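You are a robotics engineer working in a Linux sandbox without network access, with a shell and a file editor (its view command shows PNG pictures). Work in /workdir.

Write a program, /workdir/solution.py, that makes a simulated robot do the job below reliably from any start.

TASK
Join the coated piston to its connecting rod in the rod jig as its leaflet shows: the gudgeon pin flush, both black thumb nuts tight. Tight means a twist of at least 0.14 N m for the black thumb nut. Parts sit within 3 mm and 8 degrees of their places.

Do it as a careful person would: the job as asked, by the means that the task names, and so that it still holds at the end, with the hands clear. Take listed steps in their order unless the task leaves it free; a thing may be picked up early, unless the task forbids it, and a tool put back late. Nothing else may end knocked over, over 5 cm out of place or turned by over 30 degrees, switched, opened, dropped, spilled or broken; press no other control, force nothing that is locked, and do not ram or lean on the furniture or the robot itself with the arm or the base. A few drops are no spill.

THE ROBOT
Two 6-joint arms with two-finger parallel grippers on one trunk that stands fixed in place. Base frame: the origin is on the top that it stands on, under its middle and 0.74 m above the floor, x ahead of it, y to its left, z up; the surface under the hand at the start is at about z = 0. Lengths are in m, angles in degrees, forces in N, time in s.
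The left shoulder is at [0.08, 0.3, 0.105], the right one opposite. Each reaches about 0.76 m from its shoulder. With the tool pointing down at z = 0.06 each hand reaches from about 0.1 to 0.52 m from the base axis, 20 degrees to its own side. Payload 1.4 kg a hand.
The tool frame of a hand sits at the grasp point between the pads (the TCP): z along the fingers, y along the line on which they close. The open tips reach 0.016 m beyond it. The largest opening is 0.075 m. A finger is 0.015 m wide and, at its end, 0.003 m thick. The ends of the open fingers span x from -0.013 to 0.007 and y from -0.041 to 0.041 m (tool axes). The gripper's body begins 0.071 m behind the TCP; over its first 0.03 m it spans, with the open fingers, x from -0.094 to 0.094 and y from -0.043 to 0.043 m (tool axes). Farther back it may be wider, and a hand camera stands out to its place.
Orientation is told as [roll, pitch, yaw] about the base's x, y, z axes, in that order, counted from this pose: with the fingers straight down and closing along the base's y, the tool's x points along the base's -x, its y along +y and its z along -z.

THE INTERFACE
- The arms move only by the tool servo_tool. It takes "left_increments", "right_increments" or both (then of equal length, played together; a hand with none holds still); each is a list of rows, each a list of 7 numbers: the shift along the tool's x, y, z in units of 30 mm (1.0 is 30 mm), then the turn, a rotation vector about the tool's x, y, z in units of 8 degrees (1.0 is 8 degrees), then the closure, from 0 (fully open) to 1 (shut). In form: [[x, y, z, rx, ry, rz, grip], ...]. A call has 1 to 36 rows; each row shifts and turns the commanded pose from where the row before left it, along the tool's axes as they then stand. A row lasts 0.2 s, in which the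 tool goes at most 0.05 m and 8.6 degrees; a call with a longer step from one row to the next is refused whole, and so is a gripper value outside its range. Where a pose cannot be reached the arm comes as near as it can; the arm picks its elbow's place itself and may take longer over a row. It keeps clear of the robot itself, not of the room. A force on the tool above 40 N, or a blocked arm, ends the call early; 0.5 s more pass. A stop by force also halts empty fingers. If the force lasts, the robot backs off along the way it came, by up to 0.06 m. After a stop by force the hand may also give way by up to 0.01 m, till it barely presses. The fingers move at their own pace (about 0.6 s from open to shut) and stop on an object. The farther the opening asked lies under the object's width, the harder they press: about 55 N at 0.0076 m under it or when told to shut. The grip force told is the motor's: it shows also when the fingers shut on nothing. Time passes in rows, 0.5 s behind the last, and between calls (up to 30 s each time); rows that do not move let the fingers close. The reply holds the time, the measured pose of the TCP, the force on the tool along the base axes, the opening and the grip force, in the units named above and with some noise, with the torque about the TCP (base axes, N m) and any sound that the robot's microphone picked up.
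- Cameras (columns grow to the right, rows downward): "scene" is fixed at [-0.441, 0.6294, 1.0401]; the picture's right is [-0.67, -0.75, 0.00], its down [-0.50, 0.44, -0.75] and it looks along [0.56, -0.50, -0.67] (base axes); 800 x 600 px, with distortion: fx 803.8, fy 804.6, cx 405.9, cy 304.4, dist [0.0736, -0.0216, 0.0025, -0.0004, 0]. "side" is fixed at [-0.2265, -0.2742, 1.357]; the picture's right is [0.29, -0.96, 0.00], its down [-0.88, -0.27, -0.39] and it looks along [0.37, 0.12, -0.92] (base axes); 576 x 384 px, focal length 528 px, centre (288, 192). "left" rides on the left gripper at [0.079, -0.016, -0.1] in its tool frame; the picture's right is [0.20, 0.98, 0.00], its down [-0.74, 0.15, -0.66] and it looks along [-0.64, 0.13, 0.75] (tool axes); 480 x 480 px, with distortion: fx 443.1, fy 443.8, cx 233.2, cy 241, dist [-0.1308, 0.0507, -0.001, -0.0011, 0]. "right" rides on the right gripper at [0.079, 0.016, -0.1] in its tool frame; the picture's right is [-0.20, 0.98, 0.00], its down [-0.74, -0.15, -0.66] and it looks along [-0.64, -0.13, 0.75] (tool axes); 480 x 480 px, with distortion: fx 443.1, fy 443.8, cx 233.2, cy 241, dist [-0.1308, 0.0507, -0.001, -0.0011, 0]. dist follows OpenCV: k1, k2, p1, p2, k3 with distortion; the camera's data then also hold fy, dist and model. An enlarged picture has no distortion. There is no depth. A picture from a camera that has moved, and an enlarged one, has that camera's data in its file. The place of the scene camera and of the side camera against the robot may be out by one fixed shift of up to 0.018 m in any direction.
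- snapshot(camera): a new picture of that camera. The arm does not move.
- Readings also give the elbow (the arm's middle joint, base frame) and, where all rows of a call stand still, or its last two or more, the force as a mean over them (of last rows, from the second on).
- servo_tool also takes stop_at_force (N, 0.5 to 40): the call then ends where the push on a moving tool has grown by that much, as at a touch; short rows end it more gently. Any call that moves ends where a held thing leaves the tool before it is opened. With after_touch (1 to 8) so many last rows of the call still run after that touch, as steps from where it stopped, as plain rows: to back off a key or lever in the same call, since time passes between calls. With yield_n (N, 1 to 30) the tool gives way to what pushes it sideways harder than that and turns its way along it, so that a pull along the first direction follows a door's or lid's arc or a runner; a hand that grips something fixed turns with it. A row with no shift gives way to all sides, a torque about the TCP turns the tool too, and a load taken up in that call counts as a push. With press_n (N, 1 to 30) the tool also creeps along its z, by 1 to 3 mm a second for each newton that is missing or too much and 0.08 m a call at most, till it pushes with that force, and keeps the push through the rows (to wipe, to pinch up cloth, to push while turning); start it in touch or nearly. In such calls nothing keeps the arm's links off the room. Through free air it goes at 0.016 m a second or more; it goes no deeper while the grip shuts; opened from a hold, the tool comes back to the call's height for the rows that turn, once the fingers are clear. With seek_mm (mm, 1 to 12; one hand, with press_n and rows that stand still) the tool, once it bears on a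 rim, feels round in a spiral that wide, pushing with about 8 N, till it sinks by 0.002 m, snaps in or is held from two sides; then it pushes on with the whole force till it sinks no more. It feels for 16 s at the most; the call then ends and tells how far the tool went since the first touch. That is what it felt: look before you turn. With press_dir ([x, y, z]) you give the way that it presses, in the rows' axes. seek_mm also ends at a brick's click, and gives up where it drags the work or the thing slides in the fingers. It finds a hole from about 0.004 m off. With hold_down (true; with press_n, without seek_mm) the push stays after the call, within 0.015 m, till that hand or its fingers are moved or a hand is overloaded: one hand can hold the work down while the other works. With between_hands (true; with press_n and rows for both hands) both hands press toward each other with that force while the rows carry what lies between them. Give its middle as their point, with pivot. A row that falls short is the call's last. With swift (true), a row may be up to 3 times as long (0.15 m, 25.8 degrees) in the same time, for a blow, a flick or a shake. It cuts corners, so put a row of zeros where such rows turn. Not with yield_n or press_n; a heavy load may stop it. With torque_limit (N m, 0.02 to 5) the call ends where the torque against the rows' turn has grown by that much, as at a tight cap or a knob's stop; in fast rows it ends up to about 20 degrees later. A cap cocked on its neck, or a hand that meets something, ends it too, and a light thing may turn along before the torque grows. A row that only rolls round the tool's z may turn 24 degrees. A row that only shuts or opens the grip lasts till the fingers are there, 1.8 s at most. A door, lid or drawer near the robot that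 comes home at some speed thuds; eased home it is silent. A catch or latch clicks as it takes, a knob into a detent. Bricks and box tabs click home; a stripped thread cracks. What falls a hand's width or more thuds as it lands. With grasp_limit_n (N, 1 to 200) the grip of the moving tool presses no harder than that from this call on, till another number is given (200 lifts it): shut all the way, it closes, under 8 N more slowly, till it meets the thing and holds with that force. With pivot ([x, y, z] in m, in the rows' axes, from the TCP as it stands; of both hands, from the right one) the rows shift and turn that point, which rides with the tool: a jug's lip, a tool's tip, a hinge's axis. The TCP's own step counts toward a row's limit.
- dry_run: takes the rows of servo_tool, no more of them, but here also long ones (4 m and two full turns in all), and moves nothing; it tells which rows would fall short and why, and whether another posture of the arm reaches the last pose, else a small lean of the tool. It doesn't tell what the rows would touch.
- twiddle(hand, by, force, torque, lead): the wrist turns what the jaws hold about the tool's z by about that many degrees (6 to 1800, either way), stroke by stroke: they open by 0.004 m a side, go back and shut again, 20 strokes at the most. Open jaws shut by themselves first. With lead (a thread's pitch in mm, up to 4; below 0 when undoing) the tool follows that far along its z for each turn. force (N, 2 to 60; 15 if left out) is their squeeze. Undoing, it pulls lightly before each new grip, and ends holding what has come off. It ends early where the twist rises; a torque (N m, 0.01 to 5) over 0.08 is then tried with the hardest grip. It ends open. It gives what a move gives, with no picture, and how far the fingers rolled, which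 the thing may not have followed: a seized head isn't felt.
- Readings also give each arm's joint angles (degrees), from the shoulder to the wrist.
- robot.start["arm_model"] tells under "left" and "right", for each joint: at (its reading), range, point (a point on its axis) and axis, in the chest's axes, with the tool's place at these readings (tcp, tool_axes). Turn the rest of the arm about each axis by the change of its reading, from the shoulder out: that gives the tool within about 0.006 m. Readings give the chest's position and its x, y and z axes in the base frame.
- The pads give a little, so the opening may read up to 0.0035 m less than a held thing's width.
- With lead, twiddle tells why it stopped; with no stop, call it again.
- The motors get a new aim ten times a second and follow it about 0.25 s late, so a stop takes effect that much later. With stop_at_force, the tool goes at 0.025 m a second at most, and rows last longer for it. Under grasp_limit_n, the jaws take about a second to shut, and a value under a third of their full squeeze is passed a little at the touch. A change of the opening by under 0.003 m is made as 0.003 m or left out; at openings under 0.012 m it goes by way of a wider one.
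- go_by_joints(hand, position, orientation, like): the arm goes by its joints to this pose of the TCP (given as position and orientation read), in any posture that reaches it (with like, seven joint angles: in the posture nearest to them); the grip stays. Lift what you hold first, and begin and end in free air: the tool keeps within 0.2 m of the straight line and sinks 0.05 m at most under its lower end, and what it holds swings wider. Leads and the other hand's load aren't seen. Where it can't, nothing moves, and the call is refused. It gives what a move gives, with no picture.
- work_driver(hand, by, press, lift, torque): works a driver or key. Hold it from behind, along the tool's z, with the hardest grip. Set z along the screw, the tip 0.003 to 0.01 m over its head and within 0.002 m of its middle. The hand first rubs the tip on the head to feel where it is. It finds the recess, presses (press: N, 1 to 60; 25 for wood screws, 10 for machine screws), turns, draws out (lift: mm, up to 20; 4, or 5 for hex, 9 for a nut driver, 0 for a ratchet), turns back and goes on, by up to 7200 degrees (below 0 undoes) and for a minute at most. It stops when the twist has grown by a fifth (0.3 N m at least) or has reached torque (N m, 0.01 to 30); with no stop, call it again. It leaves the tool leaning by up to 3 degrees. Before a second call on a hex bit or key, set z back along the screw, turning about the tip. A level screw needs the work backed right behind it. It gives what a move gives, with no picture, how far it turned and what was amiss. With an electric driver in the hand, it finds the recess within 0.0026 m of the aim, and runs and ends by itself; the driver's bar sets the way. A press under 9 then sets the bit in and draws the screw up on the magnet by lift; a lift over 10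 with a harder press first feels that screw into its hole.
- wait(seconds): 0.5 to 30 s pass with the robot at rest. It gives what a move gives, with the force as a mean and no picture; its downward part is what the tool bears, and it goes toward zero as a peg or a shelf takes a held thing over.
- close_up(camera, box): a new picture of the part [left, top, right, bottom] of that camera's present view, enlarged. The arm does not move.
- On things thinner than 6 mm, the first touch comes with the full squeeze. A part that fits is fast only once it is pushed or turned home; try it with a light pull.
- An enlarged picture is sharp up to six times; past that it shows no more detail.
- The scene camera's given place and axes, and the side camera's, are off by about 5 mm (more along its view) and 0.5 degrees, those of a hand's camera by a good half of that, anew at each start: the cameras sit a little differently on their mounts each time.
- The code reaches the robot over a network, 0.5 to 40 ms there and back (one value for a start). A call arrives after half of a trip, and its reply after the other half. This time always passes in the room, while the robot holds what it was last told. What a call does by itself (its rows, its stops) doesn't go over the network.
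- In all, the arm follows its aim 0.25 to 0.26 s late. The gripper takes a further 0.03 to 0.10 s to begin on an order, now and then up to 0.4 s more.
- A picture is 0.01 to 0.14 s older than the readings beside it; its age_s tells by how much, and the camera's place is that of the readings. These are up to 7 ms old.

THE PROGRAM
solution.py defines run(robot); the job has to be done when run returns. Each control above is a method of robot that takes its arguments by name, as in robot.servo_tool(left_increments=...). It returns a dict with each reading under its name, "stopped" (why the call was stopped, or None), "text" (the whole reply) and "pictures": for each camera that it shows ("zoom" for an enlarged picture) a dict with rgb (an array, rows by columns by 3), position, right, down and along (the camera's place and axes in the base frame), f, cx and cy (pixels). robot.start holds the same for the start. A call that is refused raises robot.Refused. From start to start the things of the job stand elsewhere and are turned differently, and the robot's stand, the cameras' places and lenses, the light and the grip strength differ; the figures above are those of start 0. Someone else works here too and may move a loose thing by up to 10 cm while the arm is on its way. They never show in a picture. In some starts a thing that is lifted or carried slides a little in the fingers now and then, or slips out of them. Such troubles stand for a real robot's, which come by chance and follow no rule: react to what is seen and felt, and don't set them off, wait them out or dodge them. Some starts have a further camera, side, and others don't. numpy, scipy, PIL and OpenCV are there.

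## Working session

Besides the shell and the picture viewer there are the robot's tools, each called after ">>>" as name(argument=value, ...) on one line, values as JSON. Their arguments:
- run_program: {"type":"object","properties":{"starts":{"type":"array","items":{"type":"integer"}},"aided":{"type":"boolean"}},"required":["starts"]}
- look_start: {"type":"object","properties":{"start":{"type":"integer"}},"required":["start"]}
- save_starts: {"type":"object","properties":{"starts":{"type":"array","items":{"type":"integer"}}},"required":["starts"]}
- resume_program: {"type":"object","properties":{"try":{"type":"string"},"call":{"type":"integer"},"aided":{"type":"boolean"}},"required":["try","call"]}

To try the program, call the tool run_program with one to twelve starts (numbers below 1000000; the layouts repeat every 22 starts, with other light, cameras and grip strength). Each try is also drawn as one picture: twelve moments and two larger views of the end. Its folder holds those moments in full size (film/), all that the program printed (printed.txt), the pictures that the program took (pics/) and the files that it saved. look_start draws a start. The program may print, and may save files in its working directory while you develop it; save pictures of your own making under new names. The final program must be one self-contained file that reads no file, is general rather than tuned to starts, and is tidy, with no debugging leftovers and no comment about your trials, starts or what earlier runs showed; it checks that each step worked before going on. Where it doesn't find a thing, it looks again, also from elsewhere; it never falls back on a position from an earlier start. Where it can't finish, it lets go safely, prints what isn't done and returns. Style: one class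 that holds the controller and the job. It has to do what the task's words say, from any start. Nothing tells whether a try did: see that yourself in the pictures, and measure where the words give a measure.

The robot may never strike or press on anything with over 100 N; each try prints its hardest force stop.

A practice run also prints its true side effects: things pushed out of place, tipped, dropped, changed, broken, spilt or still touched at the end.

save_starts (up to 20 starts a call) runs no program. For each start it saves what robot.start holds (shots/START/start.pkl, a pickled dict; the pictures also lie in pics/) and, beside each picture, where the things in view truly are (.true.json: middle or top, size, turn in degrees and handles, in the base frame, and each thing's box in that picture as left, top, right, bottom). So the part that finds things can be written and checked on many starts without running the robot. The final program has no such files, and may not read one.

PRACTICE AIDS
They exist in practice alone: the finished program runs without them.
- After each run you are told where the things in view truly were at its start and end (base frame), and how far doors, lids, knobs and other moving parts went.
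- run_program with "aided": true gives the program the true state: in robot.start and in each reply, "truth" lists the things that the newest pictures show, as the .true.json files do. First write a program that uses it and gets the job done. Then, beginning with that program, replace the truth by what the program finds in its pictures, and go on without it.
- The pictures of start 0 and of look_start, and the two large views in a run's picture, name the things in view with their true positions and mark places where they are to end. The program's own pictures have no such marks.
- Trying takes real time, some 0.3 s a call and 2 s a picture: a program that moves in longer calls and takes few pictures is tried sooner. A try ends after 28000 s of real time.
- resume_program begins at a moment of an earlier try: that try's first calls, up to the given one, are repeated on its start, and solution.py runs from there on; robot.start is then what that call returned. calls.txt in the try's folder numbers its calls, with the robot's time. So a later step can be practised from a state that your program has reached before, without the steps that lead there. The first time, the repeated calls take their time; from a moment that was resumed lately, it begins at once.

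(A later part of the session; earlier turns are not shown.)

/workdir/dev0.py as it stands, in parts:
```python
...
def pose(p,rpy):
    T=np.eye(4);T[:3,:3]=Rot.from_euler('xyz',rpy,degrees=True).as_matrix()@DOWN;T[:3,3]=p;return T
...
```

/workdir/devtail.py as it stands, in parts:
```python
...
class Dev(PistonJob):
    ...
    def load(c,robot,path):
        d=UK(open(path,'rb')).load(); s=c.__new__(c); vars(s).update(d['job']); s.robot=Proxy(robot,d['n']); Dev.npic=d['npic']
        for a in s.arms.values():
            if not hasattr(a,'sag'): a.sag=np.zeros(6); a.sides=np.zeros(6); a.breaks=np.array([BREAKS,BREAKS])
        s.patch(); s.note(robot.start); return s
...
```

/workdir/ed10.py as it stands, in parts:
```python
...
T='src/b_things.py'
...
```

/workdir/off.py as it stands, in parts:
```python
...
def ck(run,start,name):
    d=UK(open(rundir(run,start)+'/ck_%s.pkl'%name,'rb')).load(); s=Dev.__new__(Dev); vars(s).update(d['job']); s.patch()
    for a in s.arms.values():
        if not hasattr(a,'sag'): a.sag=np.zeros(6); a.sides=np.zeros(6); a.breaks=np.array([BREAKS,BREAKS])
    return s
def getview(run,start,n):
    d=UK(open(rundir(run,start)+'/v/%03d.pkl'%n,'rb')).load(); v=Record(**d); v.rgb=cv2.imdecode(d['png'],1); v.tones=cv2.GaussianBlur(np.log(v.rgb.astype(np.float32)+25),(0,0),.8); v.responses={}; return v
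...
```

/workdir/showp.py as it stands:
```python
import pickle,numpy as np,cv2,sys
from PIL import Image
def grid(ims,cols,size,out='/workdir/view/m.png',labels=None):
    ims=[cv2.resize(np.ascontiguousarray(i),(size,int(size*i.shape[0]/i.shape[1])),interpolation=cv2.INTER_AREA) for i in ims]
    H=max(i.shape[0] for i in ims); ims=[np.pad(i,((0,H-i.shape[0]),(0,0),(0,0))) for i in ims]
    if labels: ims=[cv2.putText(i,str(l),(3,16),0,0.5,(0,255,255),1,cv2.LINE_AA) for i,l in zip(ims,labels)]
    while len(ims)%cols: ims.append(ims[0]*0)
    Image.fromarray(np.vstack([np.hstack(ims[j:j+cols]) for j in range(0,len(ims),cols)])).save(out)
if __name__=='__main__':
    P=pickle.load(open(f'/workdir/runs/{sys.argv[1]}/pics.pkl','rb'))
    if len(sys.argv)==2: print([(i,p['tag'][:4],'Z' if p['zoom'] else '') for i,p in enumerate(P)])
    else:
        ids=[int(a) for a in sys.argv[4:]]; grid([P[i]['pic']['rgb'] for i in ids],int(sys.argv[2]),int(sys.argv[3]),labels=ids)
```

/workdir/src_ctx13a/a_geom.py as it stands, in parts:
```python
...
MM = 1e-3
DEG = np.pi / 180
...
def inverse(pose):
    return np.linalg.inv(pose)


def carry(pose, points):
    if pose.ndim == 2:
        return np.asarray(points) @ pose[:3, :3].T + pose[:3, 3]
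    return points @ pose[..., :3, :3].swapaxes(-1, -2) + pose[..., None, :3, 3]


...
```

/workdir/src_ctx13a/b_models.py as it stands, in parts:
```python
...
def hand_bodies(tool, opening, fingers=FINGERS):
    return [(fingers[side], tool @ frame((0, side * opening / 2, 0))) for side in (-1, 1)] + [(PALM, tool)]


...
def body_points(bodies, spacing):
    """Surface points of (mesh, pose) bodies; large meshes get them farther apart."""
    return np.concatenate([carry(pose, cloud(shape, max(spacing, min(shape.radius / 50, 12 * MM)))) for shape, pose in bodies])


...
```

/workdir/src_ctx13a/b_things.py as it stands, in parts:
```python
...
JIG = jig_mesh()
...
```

```bash
cd /workdir && sed -n '1,190p' src/f_move.py; sed -n 1,40p src/b_arm.py
```

```text
# ---------------------------------------------------------------- the job

class Trouble(Exception):
    """A step did not work."""


class PistonJob:
    def __init__(self, robot):
        self.robot, self.mishaps = robot, (Trouble, robot.Refused, ValueError)
        self.rng = np.random.default_rng(0)
        self.doubt = np.zeros((0, 0))
        self.arms = {hand: Record(slot=self.allot(ARM_DOUBT), errors=np.zeros(21), base=ARM_BASE[hand], command=None,
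                                  grip=0.0, load=None, hold=None, misses=0, failures=[], sag=np.zeros(6), sides=np.zeros(6),
                                  breaks=np.array([BREAKS, BREAKS]))
                     for hand in HANDS}
        self.jig, *self.parts = (Record(slot=self.allot([0] * 6), kind=kind, shape=shape, pose=None, place=None)
                                 for kind, shape in [('jig', JIG)] + [(kind, SHAPES[kind]) for kind in PARTS])
        self.jig.place = np.eye(4)
        for thing in [self.jig, *self.parts]:
            thing.biases = {hand: Record(slot=self.allot([1] * 6), value=np.zeros(6), sight=EZ, count=1) for hand in HANDS}
        self.placed = {'jig': self.jig}
        self.room, self.wood, self.lenses, self.hunches = {}, {}, {}, []
        self.errand = None
        self.note(robot.start)
        for hand, arm in self.arms.items():
            arm.sighted = arm.read
            arm.given_mount = arm.mount = self.find_mount(hand)

    # ------------------------------------------------------------ readings and rows

    def note(self, reply):
        self.readings = reply
        for hand, arm in self.arms.items():
            arm.read = read_joints(reply, hand)
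            arm.opening = reply[hand + '_grip_width']
            if arm.load:
                arm.load.pose = self.tool(hand) @ arm.hold
        return reply

    def joints(self, hand):
        return self.arms[hand].read + self.offsets(hand)

    def offsets(self, hand):
        arm = self.arms[hand]
        return arm.errors[OFFSETS] + arm.errors[PLAY] - BACKLASH * arm.sides

    def margin(self, hand, joints):
        return joint_margin(joints - self.offsets(hand))

    def tool(self, hand):
        return forward(self.arms[hand].base, self.joints(hand))

    def anchor(self, hand):
        """Makes sure that the commanded pose, from which rows count, is known."""
        arm = self.arms[hand]
        if arm.command is None:
            aim = np.clip(arm.read + self.sag(hand, self.joints(hand)), JOINT_LOW, JOINT_HIGH)
            tool = forward(ARM_BASE[hand], aim)
            orientation = Rotation.from_matrix(tool[:3, :3] @ DOWN).as_euler('xyz', degrees=True)
            with suppress(self.robot.Refused):
                self.note(self.robot.go_by_joints(hand=hand, position=tool[:3, 3].tolist(), orientation=orientation.tolist(),
                                                  like=list(self.readings[hand + '_joint angles'])))
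            arm.command = aim

    def rows(self, hand, start, aims):
        tools = forward(ARM_BASE[hand], np.array([start, *aims]))
        steps = inverse(tools[:-1]) @ tools[1:]
        return [[*(step[:3, 3] / 0.03).tolist(), *(rotation_vector(step) / DEG / 8).tolist(), self.arms[hand].grip]
                for step in steps]

    def play(self, hand, aims, **options):
        """Sends the arm through joint aims, given as readings; tells whether it ran them all."""
        arm = self.arms[hand]
        self.anchor(hand)
        path = [arm.command]
        for aim in np.clip(aims, JOINT_LOW, JOINT_HIGH):
            step = np.abs(self.rows(hand, path[-1], [aim])[0][:6])
            count = int(max(np.linalg.norm(step[:3]) / 1.5, np.linalg.norm(step[3:]))) + 1
            path += list(np.linspace(path[-1], aim, count + 1)[1:])
        for first in range(1, len(path), 36):
            aims = path[first:first + 36]
            reply = self.note(self.robot.servo_tool(**{hand + '_increments': self.rows(hand, arm.command, aims)}, **options))
            arm.command = aims[-1]
            if reply['stopped'] or any('out of reach' in key for key in reply):
                arm.command = None
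                return False
        return True

    def sag(self, hand, joints):
        """How much an arm's aims have to lie beyond where it is to rest: what its load needs and what has been learnt."""
        arm = self.arms[hand]
        if not arm.load:
            return arm.sag
        middle = carry(forward(arm.base, joints) @ arm.hold, arm.load.shape.middle)
        return arm.sag + KINDS[arm.load.kind].weight * joint_effects(arm.base, joints, middle)[2] / STIFFNESS

    def glide(self, hand, path, free=True, push=0, **options):
        """Follows a row of joint angles, leading each joint by its friction and a push; in free air it learns how they sag."""
        arm, aims = self.arms[hand], []
        last = self.joints(hand)
        for joints in path:
            moving = np.abs(joints - last) > 0.08 * DEG
            arm.sides, last = np.where(moving, np.sign(joints - last), arm.sides), np.where(moving, joints, last)
            trailing = np.abs(path[-1] - last) > 0.08 * DEG
            rest = joints - self.offsets(hand) + self.sag(hand, joints)
            aims.append(rest + push + arm.sides * np.where(moving | trailing, LAG, PRELOAD))
        goal = path[-1] - self.offsets(hand)
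        if not self.play(hand, [*aims, aims[-1], aims[-1], rest + arm.sides * PRELOAD], **options):
            return False
        learning = 0.4 * moving * (free | (BREAKS == 0) & (len(path) == 1) & ~np.any(push))
        arm.sag = np.clip(arm.sag + learning * np.clip(goal - arm.read, -DEG, DEG), -MOST_SAG, MOST_SAG)
        return True

    def glide_afresh(self, hand, path):
        """Glides from a newly set command, so that the small errors of many rows don't add up."""
        self.arms[hand].command = None
        return self.glide(hand, path)

    def pulse(self, hand, wanted):
        """Breaks some joints loose for one small step, and learns from it how large a pulse that takes."""
        arm = self.arms[hand]
        self.anchor(hand)
        before, sign, which = arm.read, np.sign(wanted), ((wanted < 0).astype(int), np.arange(6))
        rest = np.where(BREAKS, before + self.sag(hand, self.joints(hand)), arm.command)
        done = self.play(hand, [rest + sign * arm.breaks[which] + wanted / PULSE_GAIN, rest + wanted / 2])
        moved = sign * (arm.read - before)
        least = np.where(moved < 0.04 * DEG, 0.1, -0.15) * BREAKS
        change = np.clip(0.5 * (np.abs(wanted) - moved) / PULSE_GAIN, least, 0.3 * BREAKS)
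        arm.breaks[which] = np.clip(arm.breaks[which] + change * np.abs(sign), 0, 2.5 * BREAKS)
        return done

    def error(self, hand, goal, point, tolerance):
        """How far a point of the tool is from where a pose has it, in tolerances along and about the jig's axes."""
        return self.scales(tolerance) @ gap_at(point, self.tool(hand), goal)

    def scales(self, tolerance):
        return block_diag(*[self.jig.pose[:3, :3].T] * 2) / tolerance[:, None]

    def settle(self, hand, goal, point, tolerance, free=True, tries=20):
        """Brings the tool to a pose by pulses; tells whether it got there. It gives up where longer steps fall short."""
        arm, held_up = self.arms[hand], 0
        learnt = arm.breaks.copy(), arm.sag
        for _ in range(tries):
            gap, start = self.error(hand, goal, point, tolerance), self.joints(hand)
            if np.linalg.norm(gap) < 1 or held_up > 2 * free:
                break
            wanted = steadiest_move(self.scales(tolerance) @ joint_effects(arm.base, start, point), gap)
            if np.abs(wanted).max() > DEG or np.abs(wanted[BREAKS == 0]).max() > 0.15 * DEG:
                wanted *= np.abs(wanted) > BREAKS / 3
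                held_up += 3 * (not self.glide(hand, [start + wanted], free))
                held_up += np.abs(start + wanted - self.joints(hand)).max() > 0.8 * DEG
            else:
                held_up += 3 * (not self.pulse(hand, wanted * (BREAKS > 0)))
        there = np.linalg.norm(self.error(hand, goal, point, tolerance)) < 1
        if not there and (held_up > 2 or not free):
            arm.breaks, arm.sag = learnt
        return there

    def advance(self, hand, goal, point, tolerance, free, way, force):
        """Takes a short step along a way, with a force added if it sticks; tells whether the tool came on."""
        def left():
            return gap_at(point, self.tool(hand), goal)[:3] @ way

        enough = max(1.2 * MM, left() - MM)
        self.settle(hand, goal, point, tolerance, free, 16 if free else 8)
        if left() > enough and force:
            push = force * way @ joint_effects(self.arms[hand].base, self.joints(hand), point)[:3] / STIFFNESS
            self.shift(hand, goal, 8 * MM, False, push)
        return left() < enough

    def straight(self, hand, goal, length):
        """Tool poses on the straight line to a goal, about a length apart."""
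        start = self.tool(hand)
        twist = pose_twist(inverse(start) @ goal)
        count = int(np.linalg.norm(twist * FINE_WEIGHTS) / length) + 1
        return np.array([start @ twist_pose(twist * k / count) for k in range(1, count + 1)])

    def shift(self, hand, goal, length=4 * MM, free=True, push=0):
        """Glides on a straight line to a pose of the tool, about a length a row."""
        path = backward(self.arms[hand].base, self.straight(hand, goal, length))
        return (self.margin(hand, path) > -3).all() and self.glide(hand, path, free, push)

    def set_grip(self, hand, opening, **options):
        arm = self.arms[hand]
        self.anchor(hand)
        arm.grip = float(np.clip(1 - opening / WIDEST, 0, 1))
        self.play(hand, [arm.command] * 3, **options)



# ---------------------------------------------------------------- the arms

HANDS = ('left', 'right')
OTHER = {'left': 'right', 'right': 'left'}
WIDEST = 0.075
ARM_BASE = {'left': frame((0.06, 0.3, 0)), 'right': frame((0.06, -0.3, 0))}
SHOULDER, UPPER_ARM, FOREARM, WRIST = np.array([[20, 0, 105], [0, 0, 264], [245, 0, 60], [74, 0, 0]]) * MM
FLANGE_TO_TOOL = frame((166.3 * MM, 0, -44 * MM), rotation(90 * DEG * EY))
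JOINT_AXES = (2, 1, 1, 1, 2, 0)
JOINT_LOW = np.array([-147, -87, -87, -88, -87, -117]) * DEG
JOINT_HIGH = np.array([147, 117, 84, 88, 87, 117]) * DEG
LEVERS = np.array([0.35, 0.4, 0.35, 0.25, 0.18, 0.13])

# The joints' friction: how far they trail when they move, how large a pulse breaks them loose (the first and the last
# rebound from pulses), how much of the excess they then go and how unevenly. The first joint has some backlash, which
# a slight push keeps on one side.
LAG = np.array([0.4, 1.05, 1.0, 0.7, 0.6, 0.55]) * DEG
BREAKS = np.array([0, 1.45, 1.3, 0.9, 0.7, 0]) * DEG
PULSE_GAIN = 0.45
JUMPS = np.array([0.25, 0.17, 0.17, 0.12, 0.06, 0.4]) * DEG
BACKLASH = np.array([0.15, 0, 0, 0, 0, 0]) * DEG
PRELOAD = np.array([0.2, 0, 0, 0, 0, 0]) * DEG
MOST_SAG = np.array([0.9, 1, 1.2, 1.5, 1, 1]) * DEG
STIFFNESS = np.array([80, 80, 80, 12, 12, 12])
JOINT_SETS = np.array(list(product((0, 1), repeat=6)))[1:]

BACK_OFF, LIFT, PICK_GAP, RELEASE_GAP = np.array([45, 40, 5, 3]) * MM
ROOMS = np.array([2, 1.2, 0.7]) * MM
SHYNESS = 16 * MM

# What sightings teach about an arm: its joints' offsets and their play, its base's shift and its camera's mount.
OFFSETS, PLAY, SHIFT, MOUNT = slice(0, 6), slice(6, 12), slice(12, 15), slice(15, 21)
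ARM_DOUBT = np.r_[np.array([2, 1, 1, 4, 1.5, 1.5]) * DEG, [0.25 * DEG] * 6, 0.02, 0.02, 0.001, [0.4 * MM] * 3, [0.3 * DEG] * 3]
PARKED = np.array([0, -15, -5, 80, 0, 0]) * DEG


def link_frames(base, joints):
    """The frames of the six links and of the tool, for any array of joint angles."""
```

```bash
cd /workdir && cat > t100.py <<'E'
from off import *
run,st,kind,a,b=sys.argv[1:6]; P=pickle.load(open('runs/%03d_start%s/pulses.pkl'%(int(run),st),'rb'))
I=[i for i,p in enumerate(P) if p[8]==kind or kind=='*']
for i in I[int(a):int(b)]:
    h,bef,c,aims,n,rd,br,_,_,F,M=P[i]
    print(i,h[0],n,'read',(rd/DEG).round(1),'mv',((rd-bef)/DEG).round(2),'aim0-bef',((aims[0]-bef)/DEG).round(1),'end-read',((aims[-1]-rd)/DEG).round(1))
E
python t100.py 32 24 piston 14 50 | cut -c1-220; sed -n 105,126p src/b_arm.py; grep -n "def steadiest_move" -A22 src/*.py | cut -d- -f3- | cut -c1-150
```

```text
142 r 2 read [19.3  8.3 16.2 56.6 -1.3  1.2] mv [ 0.02 -0.02 -0.01  0.01 -0.05  0.01] aim0-bef [ 0.3 -0.3 -0.3 -2.1  2.3 -0.1] end-read [ 0.3 -0.3 -0.3 -0.   0.3 -0.1]
143 r 2 read [19.3  8.3 16.2 56.6 -1.3  1.2] mv [0. 0. 0. 0. 0. 0.] aim0-bef [ 0.3 -0.3 -0.3 -2.3  2.6 -0.1] end-read [ 0.3 -0.3 -0.3 -0.   0.3 -0.1]
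144 r 2 read [19.3  8.3 16.2 56.6 -1.3  1.2] mv [ 0.    0.    0.01 -0.    0.    0.  ] aim0-bef [ 0.3 -0.3 -0.3 -2.6  2.7 -0.1] end-read [ 0.3 -0.3 -0.4 -0.   0.3 -0.1]
145 r 2 read [19.4  8.3 16.2 56.6 -1.3  1.2] mv [ 0.04 -0.01 -0.01  0.   -0.02  0.01] aim0-bef [ 0.3 -0.3 -0.3 -2.9  2.7 -0.1] end-read [ 0.2 -0.3 -0.3 -0.   0.3 -0.2]
146 r 2 read [19.4  8.3 16.2 56.6 -1.3  1.2] mv [0. 0. 0. 0. 0. 0.] aim0-bef [ 0.2 -0.3 -0.3 -2.9  2.6 -0.2] end-read [ 0.2 -0.3 -0.3 -0.   0.2 -0.2]
147 r 2 read [19.4  8.3 16.2 56.6 -1.3  1.2] mv [-0.01  0.01  0.01 -0.   -0.   -0.01] aim0-bef [ 0.2 -0.3 -0.3 -2.9  2.6 -0.2] end-read [ 0.2 -0.3 -0.3 -0.   0.2 -0.1]
148 r 2 read [19.3  8.3 16.2 56.6 -1.3  1.1] mv [-0.06 -0.01 -0.    0.01  0.02 -0.08] aim0-bef [ 0.2 -0.3 -0.3 -2.9  2.7 -0.1] end-read [ 0.3 -0.3 -0.3 -0.   0.2 -0.1]
149 r 2 read [19.3  8.3 16.2 56.5 -1.3  1.1] mv [-0.    0.01  0.03 -0.07 -0.   -0.  ] aim0-bef [ 0.3 -0.3 -0.3 -2.9  2.8 -0.1] end-read [ 0.3 -0.3 -0.4  0.   0.3 -0.1]
150 r 2 read [19.3  8.3 16.2 56.6 -1.3  1.1] mv [ 0.    0.   -0.03  0.06  0.    0.  ] aim0-bef [ 0.3 -0.3 -0.3 -2.8  2.8 -0.1] end-read [ 0.3 -0.3 -0.3 -0.1  0.3 -0.1]
151 r 2 read [19.3  8.3 16.2 56.6 -1.3  1.1] mv [-0.01 -0.01 -0.    0.01 -0.   -0.01] aim0-bef [ 0.3 -0.3 -0.3 -2.9  2.8 -0.1] end-read [ 0.3 -0.3 -0.3 -0.   0.3 -0.1]
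152 r 2 read [19.4  8.3 16.2 56.6 -1.3  1.2] mv [ 0.08  0.01 -0.01 -0.01 -0.01  0.09] aim0-bef [ 0.3 -0.3 -0.3 -2.9  2.9 -0.1] end-read [ 0.2 -0.3 -0.3 -0.   0.3 -0.2]
153 r 2 read [19.3  8.3 16.2 56.5 -1.3  1.2] mv [-0.05 -0.01  0.03 -0.04  0.01 -0.02] aim0-bef [ 0.2 -0.3 -0.3 -2.8  2.6 -0.2] end-read [ 0.3 -0.3 -0.4  0.   0.2 -0.1]
154 r 2 read [19.3  8.3 16.2 56.6 -1.3  1.2] mv [ 0.    0.   -0.03  0.06  0.    0.  ] aim0-bef [ 0.3 -0.3 -0.3 -2.8  2.8 -0.1] end-read [ 0.3 -0.3 -0.3 -0.1  0.3 -0.1]
155 r 2 read [19.4  8.3 16.2 56.6 -1.3  1.2] mv [ 0.04  0.   -0.   -0.   -0.02  0.01] aim0-bef [ 0.3 -0.3 -0.3 -2.8  2.8 -0.1] end-read [ 0.2 -0.3 -0.3 -0.   0.3 -0.1]
156 r 2 read [19.4  8.3 16.2 56.5 -1.3  1.2] mv [-0.   -0.    0.03 -0.06  0.   -0.  ] aim0-bef [ 0.2 -0.3 -0.3 -2.8  2.7 -0.1] end-read [ 0.2 -0.3 -0.4  0.1  0.3 -0.1]
157 r 2 read [19.3  8.3 16.2 56.5 -1.3  1.2] mv [-0.04  0.02  0.01 -0.02  0.02 -0.01] aim0-bef [ 0.2 -0.3 -0.3 -2.8  2.7 -0.1] end-read [ 0.3 -0.3 -0.3  0.   0.2 -0.1]
158 r 2 read [19.4  8.3 16.2 56.5 -1.3  1.2] mv [ 0.04  0.   -0.   -0.   -0.02  0.01] aim0-bef [ 0.3 -0.3 -0.3 -2.8  2.8 -0.1] end-read [ 0.3 -0.3 -0.3  0.   0.3 -0.1]
159 r 2 read [19.4  8.3 16.2 56.5 -1.3  1.2] mv [-0.    0.01 -0.01 -0.01 -0.   -0.  ] aim0-bef [ 0.3 -0.3 -0.3 -2.7  2.7 -0.1] end-read [ 0.3 -0.3 -0.3  0.   0.3 -0.1]
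160 r 2 read [19.3  8.3 16.2 56.5 -1.3  1.1] mv [-0.06 -0.    0.01  0.    0.02 -0.08] aim0-bef [ 0.3 -0.3 -0.3 -2.7  2.7 -0.1] end-read [ 0.3 -0.3 -0.3  0.   0.2 -0.1]
161 r 2 read [19.4  8.3 16.2 56.5 -1.3  1.2] mv [ 0.06  0.01  0.   -0.01 -0.02  0.08] aim0-bef [ 0.3 -0.3 -0.3 -2.7  2.9 -0.1] end-read [ 0.3 -0.3 -0.3  0.   0.3 -0.1]
162 r 2 read [19.3  8.3 16.2 56.5 -1.3  1.2] mv [-0.04 -0.01 -0.    0.01  0.02 -0.01] aim0-bef [ 0.3 -0.3 -0.3 -2.7  2.7 -0.1] end-read [ 0.3 -0.3 -0.3  0.   0.3 -0.1]
163 r 2 read [19.4  8.3 16.2 56.5 -1.3  1.2] mv [ 0.04 -0.01 -0.    0.01 -0.02  0.01] aim0-bef [ 0.3 -0.3 -0.3 -2.7  2.8 -0.1] end-read [ 0.3 -0.3 -0.3  0.   0.3 -0.1]
164 r 2 read [19.4  8.3 16.2 56.5 -1.3  1.2] mv [-0.01 -0.    0.    0.   -0.   -0.01] aim0-bef [ 0.3 -0.3 -0.3 -2.7  2.7 -0.1] end-read [ 0.3 -0.3 -0.3  0.   0.3 -0.1]
165 r 2 read [19.4  8.3 16.2 56.5 -1.3  1.2] mv [ 0.01  0.   -0.   -0.    0.    0.01] aim0-bef [ 0.3 -0.3 -0.3 -2.8  2.8 -0.1] end-read [ 0.3 -0.3 -0.3  0.   0.3 -0.1]
166 r 2 read [19.4  8.3 16.2 56.5 -1.3  1.2] mv [ 0.01  0.03  0.   -0.02 -0.03  0.  ] aim0-bef [ 0.3 -0.3 -0.3 -2.7  2.7 -0.1] end-read [ 0.2 -0.3 -0.3  0.   0.3 -0.1]
167 r 2 read [19.4  8.3 16.2 56.5 -1.3  1.2] mv [ 0.   -0.01 -0.01  0.01 -0.   -0.  ] aim0-bef [ 0.2 -0.3 -0.3 -2.7  2.8 -0.1] end-read [ 0.2 -0.3 -0.3  0.   0.3 -0.1]
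168 r 2 read [19.4  8.3 16.2 56.5 -1.4  1.2] mv [ 0.02  0.    0.   -0.   -0.05  0.01] aim0-bef [ 0.2 -0.3 -0.3 -2.7  2.8 -0.1] end-read [ 0.2 -0.3 -0.3  0.   0.3 -0.2]
169 r 2 read [19.4  8.3 16.2 56.5 -1.4  1.2] mv [0. 0. 0. 0. 0. 0.] aim0-bef [ 0.2 -0.3 -0.3 -2.7  2.8 -0.2] end-read [ 0.2 -0.3 -0.3  0.   0.3 -0.2]
170 r 2 read [19.4  8.3 16.2 56.5 -1.4  1.2] mv [-0.01 -0.    0.    0.   -0.   -0.01] aim0-bef [ 0.2 -0.3 -0.3 -2.7  2.9 -0.2] end-read [ 0.2 -0.3 -0.3  0.   0.3 -0.2]
171 r 2 read [19.4  8.3 16.2 56.5 -1.4  1.2] mv [ 0.01  0.   -0.   -0.    0.    0.01] aim0-bef [ 0.2 -0.3 -0.3 -2.7  2.9 -0.2] end-read [ 0.2 -0.3 -0.3  0.   0.3 -0.2]
172 r 2 read [19.4  8.3 16.2 56.5 -1.4  1.2] mv [0. 0. 0. 0. 0. 0.] aim0-bef [ 0.2 -0.3 -0.3 -2.7  2.9 -0.2] end-read [ 0.2 -0.3 -0.3  0.   0.3 -0.2]
173 r 2 read [19.4  8.3 16.2 56.5 -1.4  1.2] mv [-0.01 -0.02  0.    0.02 -0.   -0.  ] aim0-bef [ 0.2 -0.3 -0.3 -2.7  2.9 -0.2] end-read [ 0.2 -0.3 -0.3  0.   0.3 -0.2]
174 r 2 read [19.4  8.3 16.2 56.5 -1.4  1.2] mv [ 0.01  0.   -0.   -0.    0.    0.01] aim0-bef [ 0.2 -0.3 -0.3 -2.7  2.9 -0.2] end-read [ 0.2 -0.3 -0.3  0.   0.3 -0.2]
175 r 2 read [19.4  8.3 16.2 56.5 -1.4  1.2] mv [-0.01 -0.    0.    0.   -0.   -0.01] aim0-bef [ 0.2 -0.3 -0.3 -2.7  2.9 -0.2] end-read [ 0.2 -0.3 -0.3  0.   0.3 -0.2]
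176 r 2 read [19.4  8.3 16.2 56.5 -1.4  1.2] mv [0. 0. 0. 0. 0. 0.] aim0-bef [ 0.2 -0.3 -0.3 -2.7  2.9 -0.2] end-read [ 0.2 -0.3 -0.3  0.   0.3 -0.2]
177 r 2 read [19.4  8.3 16.2 56.5 -1.4  1.2] mv [-0.    0.01  0.01 -0.01  0.    0.  ] aim0-bef [ 0.2 -0.3 -0.3 -2.7  2.9 -0.2] end-read [ 0.2 -0.3 -0.3  0.   0.3 -0.2]

def steadiest_move(effects, gap):
    """The move that closes a gap, given in tolerances, with those joints whose jumps disturb it least."""
    options = effects * JOINT_SETS[:, None]
    normal = options.swapaxes(1, 2) @ options + np.eye(6) / (4 * DEG) ** 2
    moves = np.linalg.solve(normal, options.swapaxes(1, 2) @ gap[:, None])
    left = np.linalg.norm(gap - (options @ moves)[..., 0], axis=1)
    noise = JOINT_SETS * (JUMPS + 0.25 * np.minimum(np.abs(moves[..., 0]), DEG)) * np.linalg.norm(effects, axis=0)
    return moves[np.argmin(np.sum(noise ** 2, axis=1) + left ** 2 + 100 * np.maximum(left - 0.7, 0)), :, 0]


def backed(tools, length):
    """Tool poses drawn back: straight up, unless they lean far."""
    moved = np.array(tools)
    moved[..., :3, 3] += length * np.where(tools[..., 2:3, 2] < -0.89, EZ, -tools[..., :3, 2])
    return moved


def joint_steps(start, goal, length):
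    """Joint angles from start to goal, in steps that move the hand by about a length."""
    count = int(np.abs((goal - start) * LEVERS).sum() / length) + 1
    return np.linspace(start, goal, count + 1)[1:]
src/b_arm.py:106:def steadiest_move(effects, gap):
    """The move that closes a gap, given in tolerances, with those joints whose jumps disturb it least."""
    options = effects * JOINT_SETS[:, None]
    normal = options.swapaxes(1, 2) @ options + np.eye(6) / (4 * DEG) ** 2
    moves = np.linalg.solve(normal, options.swapaxes(1, 2) @ gap[:, None])
    left = np.linalg.norm(gap - (options @ moves)[..., 0], axis=1)
    noise = JOINT_SETS * (JUMPS + 0.25 * np.minimum(np.abs(moves[..., 0]), DEG)) * np.linalg.norm(effects, axis=0)
    return moves[np.argmin(np.sum(noise ** 2, axis=1) + left ** 2 + 100 * np.maximum(left - 0.7, 0)), :, 0]


def backed(tools, length):
    """Tool poses drawn back: straight up, unless they lean far."""
    moved = np.array(tools)
    moved[..., :3, 3] += length * np.where(tools[..., 2:3, 2] < -0.89, EZ, -tools[..., :3, 2])
    return moved


def joint_steps(start, goal, length):
    """Joint angles from start to goal, in steps that move the hand by about a length."""
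    count = int(np.abs((goal - start) * LEVERS).sum() / length) + 1
    return np.linspace(start, goal, count + 1)[1:]
```

```bash
cd /workdir && python off.py 32 3 420 24:99,100,111,289,290,84; sed -n 453,480p runs/032_start24/log.txt | cut -c1-130;  sed -n 706,740p runs/032_start24/log.txt | cut -c1-130
```

```text
  grip right 0.0 -> 51.1 45.7
  #303 r   pis 60/1020 0.7
  #304 r [ 1.60 -0.34 99.54 |-0.17 -0.52  0.39]  jig 71/365 1.3 pis 58/1015 0.2
  bearings #305 l True  jig 61/602 1.8 
 watcher True az 79 el 21 d 290
  #306 r [ 2.02 -0.26 99.71 |-0.10 -0.67  0.34]  jig 71/356 0.1 cup 76/146 0.8 pis 57/1018 0.0
  #307 l [ 1.25 -0.36 100.82 |-0.09 -0.68  0.33]  jig 58/273 1.1 pis 70/242 1.5
  #308 r [ 0.13 -0.32 68.39 |-0.27  0.04 -0.26]  jig 69/435 1.1 cup 73/102 0.7 pis 55/1013 0.0
  #309 l [ 0.15 -0.34 68.33 |-0.34 -0.00 -0.48]  jig 61/490 0.3 cup 52/60 8.9 pis 69/512 0.8
  #310 r [ 0.69 -0.82 40.21 | 0.01 -0.24 -0.52]  jig 66/605 1.3 cup 72/79 0.9 pis 56/761 0.1
  #311 l [ 0.93 -0.83 39.94 |-0.03 -0.27 -0.48]  jig 66/766 0.4 cup 60/298 0.8 pis 71/621 1.2
  #312 r [-0.96 -0.17 23.84 |-0.14  0.11 -0.26]  jig 65/689 0.5 cup 72/59 0.2 pis 54/670 0.1
  #313 l [-0.90 -0.18 23.92 |-0.12  0.03 -0.27]  jig 65/938 0.2 cup 66/231 0.2 pis 71/627 0.1
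  #314 r [-0.74 -1.55 19.63 |-0.46 -0.18 -0.20]  jig 66/673 0.3 cup 70/46 0.8 pis 55/619 0.1
  #315 l [-0.63 -1.53 19.61 |-0.41 -0.14 -0.19]  jig 66/904 0.2 cup 67/203 0.3 pis 72/625 0.2
  settle True 5 4.0 -> [-0.03  0.97  0.69 | 0.49 -0.34  0.19] F [-0.2, -0.7, -0.9]
  #316 r [ 0.26 -1.40 15.37 |-0.52  0.30 -0.18]  jig 65/676 0.6 cup 70/43 0.7 pis 55/592 0.1
  #317 l [ 0.27 -1.38 15.31 |-0.50  0.28 -0.21]  jig 67/914 0.3 cup 64/177 0.3 pis 74/621 0.1
  bearings #318 l True  jig 58/568 3.4 
 watcher True az 85 el 13 d 278
  #319 r [ 0.32 -1.46 15.29 |-0.57  0.26 -0.20]  jig 66/678 0.1 cup 70/47 0.6 pis 55/600 0.0
  #320 l [ 0.30 -1.49 15.40 |-0.62  0.22 -0.26]  jig 63/945 0.2 cup 61/189 0.2 pis 68/604 0.6
 thread cup 11.5
  settle False 16 2.9 -> [-0.25  0.88 -0.15 | 0.37 -0.48  0.01] F [-0.8, -2.1, -2.2]
  #321 r [ 0.97 -1.21 13.09 |-0.32  0.24  0.07]  jig 65/684 0.8 cup 72/51 0.6 pis 55/585 0.2
  #322 l [ 1.05 -1.22 13.14 |-0.33  0.08  0.07]  jig 65/955 0.8 cup 59/175 0.4 pis 70/612 0.5
  settle False 16 1.6 -> [-0.31  1.19  0.06 | 0.22 -0.41  0.03] F [-0.2, -1.0, -1.4]
  #323 r [ 0.48 -1.08 12.92 |-0.15  0.31  0.00]  jig 66/694 0.2 cup 70/51 0.8 pis 55/584 0.1
  grip right 0.0 -> 51.1 45.9
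  #470 r   pis 61/1045 0.5
  #471 r [ 0.44  0.64 100.07 |-0.29 -0.37  0.26]  jig 72/354 1.6 pis 62/1046 0.3
  bearings #472 l True  jig 61/653 1.5 
 watcher True az 65 el 19 d 261
  #473 r [ 0.77  1.12 100.57 |-0.21 -0.42  0.32]  jig 66/372 0.2 cup 71/138 1.4 pis 61/1049 0.1
  #474 l [ 0.77  1.15 100.20 |-0.29 -0.54  0.40]  jig 59/307 1.2 pis 72/223 2.0
  #475 r [ 0.48  0.18 71.27 | 0.23 -0.14 -0.28]  jig 69/470 0.7 cup 71/140 0.3 pis 60/1044 0.1
  #476 l [ 0.40  0.21 71.33 | 0.12 -0.23 -0.27]  jig 59/461 0.4 cup 62/56 6.2 pis 65/517 0.5
  #477 r [ 0.70  0.13 41.34 | 0.04 -0.12 -0.22]  jig 65/762 0.8 cup 66/114 0.6 pis 63/885 0.0
  #478 l [ 0.64  0.13 41.15 | 0.05 -0.01 -0.26]  jig 58/738 0.4 cup 65/293 0.6 pis 68/629 1.4
  #479 r [ 0.07 -0.78 23.72 | 0.13 -0.29 -0.15]  jig 65/875 0.9 cup 69/117 0.8 pis 60/839 0.1
  #480 l [ 0.20 -0.87 23.24 | 0.14 -0.13 -0.13]  jig 60/911 0.6 cup 53/238 0.2 pis 66/626 1.6
  #481 r [ 0.40  0.10 16.87 | 0.15 -0.01  0.00]  jig 64/900 0.4 cup 70/115 0.5 pis 59/797 0.1
  #482 l [ 0.48  0.05 16.77 | 0.14  0.03 -0.02]  jig 61/874 0.2 cup 51/188 0.4 pis 69/628 0.6
  bearings #483 l True  jig 58/606 2.3 
 watcher True az 127 el 36 d 294
  #484 r [ 0.76  0.47 17.13 | 0.12 -0.11  0.01]  jig 63/910 0.1 cup 68/113 0.4 pis 59/810 0.0
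  #485 l [ 0.94  0.54 17.10 | 0.20 -0.25  0.06]  jig 61/728 1.9 cup 70/150 1.2 pis 65/832 1.3
 thread cup 11.5
  settle True 3 4.1 -> [-0.08  0.13  0.64 | 0.15 -0.59 -0.10] F [-0.1, -0.6, -1.7]
  #486 r [-0.09 -0.17 12.43 |-0.13  0.56  0.04]  jig 65/892 0.1 cup 72/120 0.5 pis 59/772 0.1
  #487 l [-0.19 -0.12 12.67 |-0.16  0.60  0.07]  jig 60/748 0.3 cup 74/145 0.8 pis 65/787 0.2
  settle True 3 3.6 -> [-0.11 -0.37 -0.12 | 0.29 -0.11  0.32] F [1.7, 0.5, -1.9]
  #488 r [ 0.19  0.15  8.95 |-0.34  0.02 -0.32]  jig 65/884 0.3 cup 61/100 1.9 pis 56/725 0.1
  #489 l [ 0.20  0.00  9.14 |-0.35  0.06 -0.29]  jig 61/769 0.1 cup 71/144 2.6 pis 64/763 0.2
 through
  settle True 3 4.0 -> [ 0.14 -0.05 -0.85 | 0.39 -0.61  0.34] F [-0.2, -0.9, -2.0]
  #490 r [-0.11  0.17  6.07 |-0.33  0.31 -0.28]  jig 65/885 0.3 cup 55/69 0.8 pis 54/722 0.2
  #491 l [-0.31  0.08  6.35 |-0.36  0.41 -0.25]  jig 61/762 0.3 cup 70/140 0.5 pis 63/781 0.1
  settle True 2 4.0 -> [ 0.42 -0.07  0.20 | 0.53 -1.01  0.22] F [-1.5, -1.5, -2.7]
  #492 r [-0.50  0.15  2.13 |-0.54  1.08 -0.39]  jig 65/903 0.2 cup 60/65 0.6 pis 53/652 0.1
  #493 l [-0.53  0.17  2.23 |-0.66  1.27 -0.28]  jig 60/756 0.1 cup 74/143 0.6 pis 60/681 0.3
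  grip right 57.5 -> 58.1 0.0
  #494 l [-0.52  0.23  0.10 |-0.27  0.37  0.20]  jig 60/796 0.2 cup 74/139 0.4 pis 61/736 0.8
```

View /workdir/view/m.png

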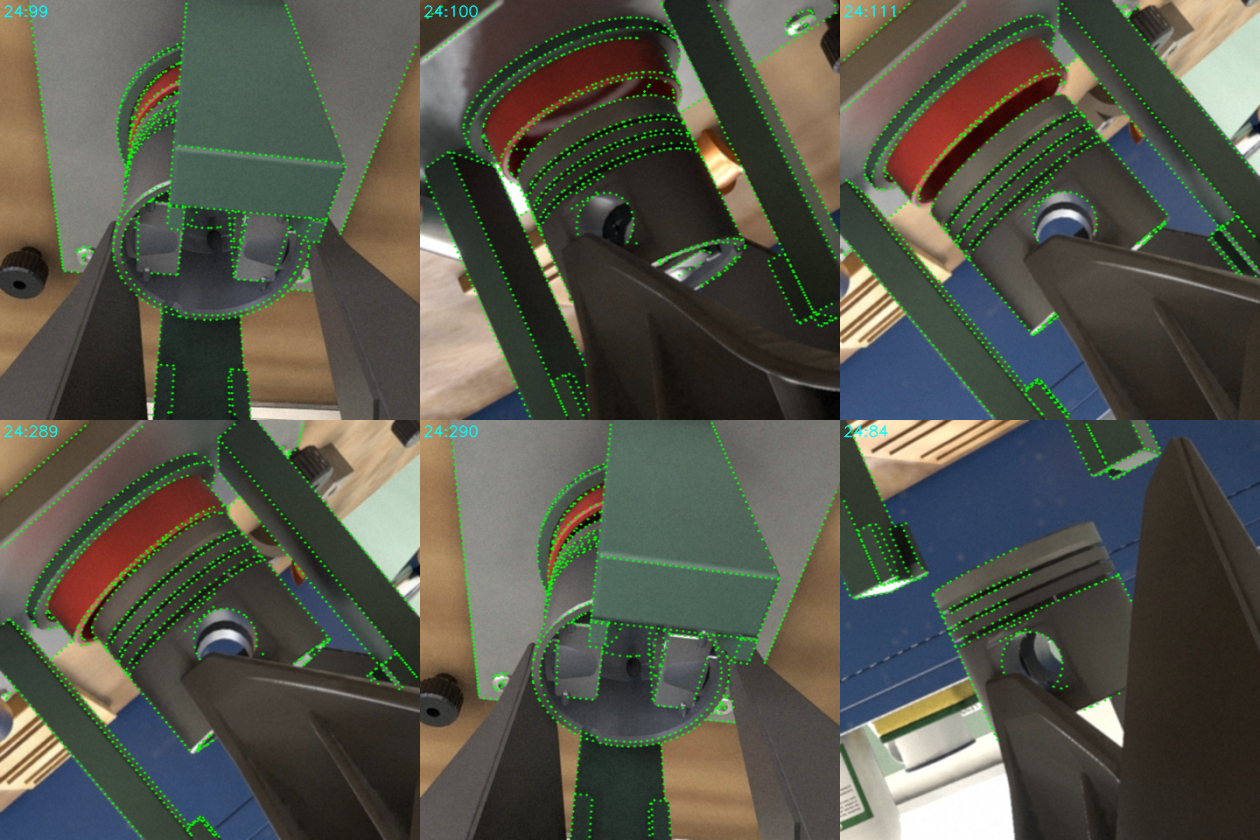

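```bash
cd /workdir && sed -n 1,75p src/b_models.py | grep -v "^$" | cut -c1-160 | sed -n 1,62p; sed -n 197,240p src/f_move.py
```

```text
# A finger's sections in the tool's axes: z, back x, front x, inner y, outer y at the back, outer y at the front.
# Its end touches a little farther out than it shows.
FINGER = [(16.0, -9.7, 5.3, 0.0, 3.0, 3.0), (2.3, -20.1, 5.3, 0.5, 3.9, 4.9), (-12.9, -32.3, 5.6, 1.1, 5.5, 6.9),
          (-38.0, -52.5, 6.7, 2.0, 12.8, 16.0), (-56.8, -70.0, 7.6, 2.7, 23.8, 23.8),
          (-63.9, -88.0, 7.9, 2.9, 23.8, 23.8)]
SEEN_FINGER = [(15.3, -6.4, 4.2, 0.0, 3.0, 3.0), (2.3, -20.1, 4.9, 0.5, 3.9, 4.9), *FINGER[2:]]
def finger(side, table):
    sections = [[(back, side * inner, z), (front, side * inner, z), (front, side * front_y, z), (back, side * back_y, z)]
                for z, back, front, inner, back_y, front_y in table]
    return mesh(sweep(np.array(sections), [(0, 0), (1, 0), (1, 1), (0, 1)]))
FINGERS, SEEN_FINGERS = ({side: finger(side, table) for side in (-1, 1)} for table in (FINGER, SEEN_FINGER))
PALM = mesh(block(-94, 6, -42, 42, -84, -64), block(-94, -40, -25, 25, -102, -84))
CAMERA_BODY = {hand: mesh(block(68, 101, side * 16 - 15, side * 16 + 15, -122, -89), block(-15, 70, -12, 12, -130, -108))
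               for hand, side in zip(HANDS, (-1, 1))}
TIP_CORNERS = np.array([(x, y, FINGER[0][0]) for x in FINGER[0][1:3] for y in (-10, 10)]) * MM
HAND_CORNERS = {hand: np.r_[PALM.points, CAMERA_BODY[hand].points, TIP_CORNERS] for hand in HANDS}
LINKS = [mesh(tube(0, 42, 0, 70, sides=12), block(-25, 55, -45, 45, 70, 140)),
         mesh(block(-30, 30, -42, 42, -30, 295)),
         mesh(prism([(-35, -30), (25, -35), (85, 35), (275, 35), (275, 88), (35, 88), (-35, 20)], -40, 40)),
         mesh(block(-30, 106, -33, 33, -33, 33), block(42, 106, -33, 33, 33, 85)),
         mesh(tube(0, 31, -30, 84, axis='x', sides=12))]
def hand_bodies(tool, opening, fingers=FINGERS):
    return [(fingers[side], tool @ frame((0, side * opening / 2, 0))) for side in (-1, 1)] + [(PALM, tool)]
def arm_bodies(hand, base, joints, opening):
    frames = link_frames(base, joints)
    return list(zip(LINKS, frames)) + [(CAMERA_BODY[hand], frames[-1])] + hand_bodies(frames[-1], opening)
MAST = mesh(tube(0, 52, 0, 65, sides=16), tube(0, 40, 65, 130, sides=12),
            hull([(x - 0.35 * z, y, z + 100) for x in (-25, 25) for y in (-25, 25) for z in (0, 600)]))
BASE_PLATE = mesh(block(-37, 37, -100, 100, 0, 5))
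LINK_POINTS = {k: surface_points(LINKS[k], 22 * MM) for k in (1, 2, 3, 4)}
LINK_POINTS[1] = LINK_POINTS[1][LINK_POINTS[1][:, 2] > 0.06]
def cloud(shape, spacing):
    if spacing not in shape.clouds:
        shape.clouds[spacing] = surface_points(shape, spacing)
    return shape.clouds[spacing]
def body_points(bodies, spacing):
    """Surface points of (mesh, pose) bodies; large meshes get them farther apart."""
    return np.concatenate([carry(pose, cloud(shape, max(spacing, min(shape.radius / 50, 12 * MM)))) for shape, pose in bodies])
def distance_field(points, limit, margin=0.0):
    """A function that tells how far any points are from a margin round these, divided by a caution, up to a limit."""
    tree = cKDTree(points, balanced_tree=False)
    @cache
    def cells_near(reach):
        low, near = points.min(0) - 2.5 * reach, np.zeros((np.ptp(points, axis=0) / reach).astype(int) + 6, bool)
        near[tuple(((points - low) / reach).astype(int).T)] = True
        return low, maximum_filter(near, 3)
    def distances(others, caution=1):
        reach = caution * limit + margin
        low, near = cells_near(reach)
        cells = np.moveaxis(((others - low) / reach).astype(int), -1, 0)
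        close, found = near.ravel()[np.ravel_multi_index(cells, near.shape, mode='clip')], np.full(others.shape[:-1], reach)
        found[close] = np.minimum(tree.query(others[close], distance_upper_bound=reach)[0], reach)
        return (found - margin) / caution
    return distances
    def trunk(self):
        shift = np.mean([arm.errors[SHIFT] for arm in self.arms.values()], axis=0)
        return [(MAST, frame(shift))] + [(BASE_PLATE, arm.base) for arm in self.arms.values()]

    def things(self, *without):
        """The jig and the parts, as far as they have been found, as bodies."""
        return [(thing.shape, thing.pose) for thing in [self.jig, *self.parts]
                if thing.pose is not None and not any(thing is other for other in without)]

    def obstacles(self, hand, limit=0.03, without=(), others=None):
        """The distance field of what a hand has to keep from; others stand for the other arm. The robot shies from itself."""
        mast, *plates = self.trunk()
        things = [*self.room.values(), *plates, *self.things(self.arms[hand].load, *without)]
        robot = [mast, *(self.bodies(OTHER[hand]) if others is None else others)]
        fields = distance_field(body_points(things, 2 * MM), limit), distance_field(body_points(robot, 10 * MM), limit, SHYNESS)
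        return lambda points, caution: np.minimum(*(field(points, caution) for field in fields))

    def clearance(self, hand, joints, obstacles, opening, close=False):
        """For each set of joint angles, how far the arm keeps from obstacles, the table and itself.

        Close to the work, the load is left out, the fingertips may come nearer to the table, and the room counts the
        less the farther it is from them."""
        arm = self.arms[hand]
        frames = link_frames(arm.base, np.nan_to_num(joints))
        bodies = hand_bodies(np.eye(4), opening) + [(CAMERA_BODY[hand], np.eye(4))]
        links = np.concatenate([carry(frames[k], points) for k, points in LINK_POINTS.items()], axis=1)
        if close:
            fine, coarse = body_points(bodies[:2], 3 * MM), body_points(bodies[:2], 6 * MM)
            groups = [(fine[fine[:, 2] > -8 * MM], 1), (coarse[coarse[:, 2] < -8 * MM], 1.5),
                      (body_points(bodies[2:], 8 * MM), 2.5)]
        else:
            bodies += [(arm.load.shape, arm.hold)] if arm.load else []
            groups = [(body_points(bodies, 14 * MM), 1)]
        room = [np.linalg.norm(frames[4][:, :2, 3] - arm.base[:2, 3], axis=1) - 0.07]
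        for points, caution in [(carry(frames[-1], points), caution) for points, caution in groups] + [(links, 1 + 4 * close)]:
            room += [obstacles(points, caution).min(1), (points[..., 2].min(1) + close * 1.7 * MM) / caution]
        for link, length, radius in ((0, 0.14, 0.06), (1, 0.29, 0.055)):
            local = carry(inverse(frames[link]) @ frames[-1], body_points(bodies, 0.03))
            local[..., 2] -= np.clip(local[..., 2], 0, length)
            room.append(np.linalg.norm(local, axis=2).min(1) - radius)
        return np.min(room, axis=0)

    def route(self, hand, goal, margin):
        """A clear way through the air to some joint angles, as joint angles in short steps, or None."""
```

```bash
cd /workdir && cat > t101.py <<'E'
from off import *
j=ck(32,24,'piston')
for n in (89,91,93,99,112,288,312,314,316,321,492):
    v=getview(32,24,n); T=v.pose@inverse(j.arms['right'].mount)
    jig=[p for s,p in v.things if s is JIG][0]
    tree=cKDTree(body_points([(JIG,jig)],.7*MM))
    P=body_points(hand_bodies(np.eye(4),.0515),1*MM); d,i=tree.query(carry(T,P)); k=d.argmin()
    print(n,'dist %.1f'%(d[k]*1e3),'tool pt',(P[k]*1e3).round(1),'jig pt',(carry(inverse(jig),tree.data[i[k]])*1e3).round(1),'tcp',(carry(inverse(jig),T[:3,3])*1e3).round(1),'z',(jig[:3,:3].T@T[:3,2]).round(2))
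E
python t101.py; grep -n "def getview" -A8 off.py
```

```text
89 dist 2.1 tool pt [-36.6 -27.1 -18.2] jig pt [ 40.  -13.4 100.9] tcp [-1.1 -0.7 80.1] z [ 0.08  0.03 -1.  ]
91 dist 1.3 tool pt [-39.8 -27.2 -23.6] jig pt [ 42.1 -13.4 101.8] tcp [-2.4 -1.  75.1] z [ 0.08  0.03 -1.  ]
93 dist 1.5 tool pt [-41.8 -27.3 -25.2] jig pt [ 44.3 -13.4 100.3] tcp [-2.1 -2.  71.7] z [ 0.07  0.02 -1.  ]
99 dist 1.4 tool pt [-41.8 -27.3 -25.2] jig pt [ 44.3 -13.4 100.3] tcp [-2.1 -2.  71.9] z [ 0.07  0.02 -1.  ]
112 dist 1.3 tool pt [-46.3 -28.1 -30.3] jig pt [ 48.8 -13.4 102.2] tcp [-2.8 -1.8 69. ] z [ 0.07  0.02 -1.  ]
288 dist 0.7 tool pt [-43.3 -27.5 -31.2] jig pt [ 48.8 -13.4 102.2] tcp [-0.1 -2.4 68.6] z [ 0.05  0.01 -1.  ]
312 dist 1.4 tool pt [-38.1 -27.2 -21.6] jig pt [ 42.1 -13.4 101.8] tcp [-2.4 -0.8 79.9] z [ 0.    0.01 -1.  ]
314 dist 1.7 tool pt [-41.  -27.3 -24.6] jig pt [ 44.3 -13.4 100.3] tcp [-2.3 -1.9 75.7] z [ 0.  0. -1.]
316 dist 0.8 tool pt [-43.1 -27.5 -30.9] jig pt [ 48.8 -13.4 102.2] tcp [-1.1 -1.7 71.5] z [-0. -0. -1.]
321 dist 0.6 tool pt [-42.9 -27.3 -26.7] jig pt [ 48.8 -13.3  95.7] tcp [-0.4 -1.7 69.1] z [-0.01 -0.   -1.  ]
492 dist 0.9 tool pt [-47.7  27.7 -36.8] jig pt [48.7 13.3 99.8] tcp [-2.7  1.4 59.6] z [ 0.06 -0.03 -1.  ]
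13:def getview(run,start,n):
14-    d=UK(open(rundir(run,start)+'/v/%03d.pkl'%n,'rb')).load(); v=Record(**d); v.rgb=cv2.imdecode(d['png'],1); v.tones=cv2.GaussianBlur(np.log(v.rgb.astype(np.float32)+25),(0,0),.8); v.responses={}; return v
15-def draw(v,plain=False,spacing=7):
16-    img=v.rgb.copy()
17-    if not plain:
18-        B=[(sh,v.pose@T) for k,r,s,sh,T in v.drawn]
19-        for (k,r,s,sh,T),b in zip(v.drawn,B):
20-            P,A=visible_edges(v,[b],[x for x in v.things if not(x[0] is sh and np.linalg.norm(x[1][:3,3]-b[1][:3,3])<.01 and angle_between(x[1][:3,2],b[1][:3,2])<90)],spacing)
21-            for u,w in project(v,P): cv2.circle(img,(int(u*16),int(w*16)),12,(0,255,0) if r else (255,0,0),-1,cv2.LINE_AA,4)
```

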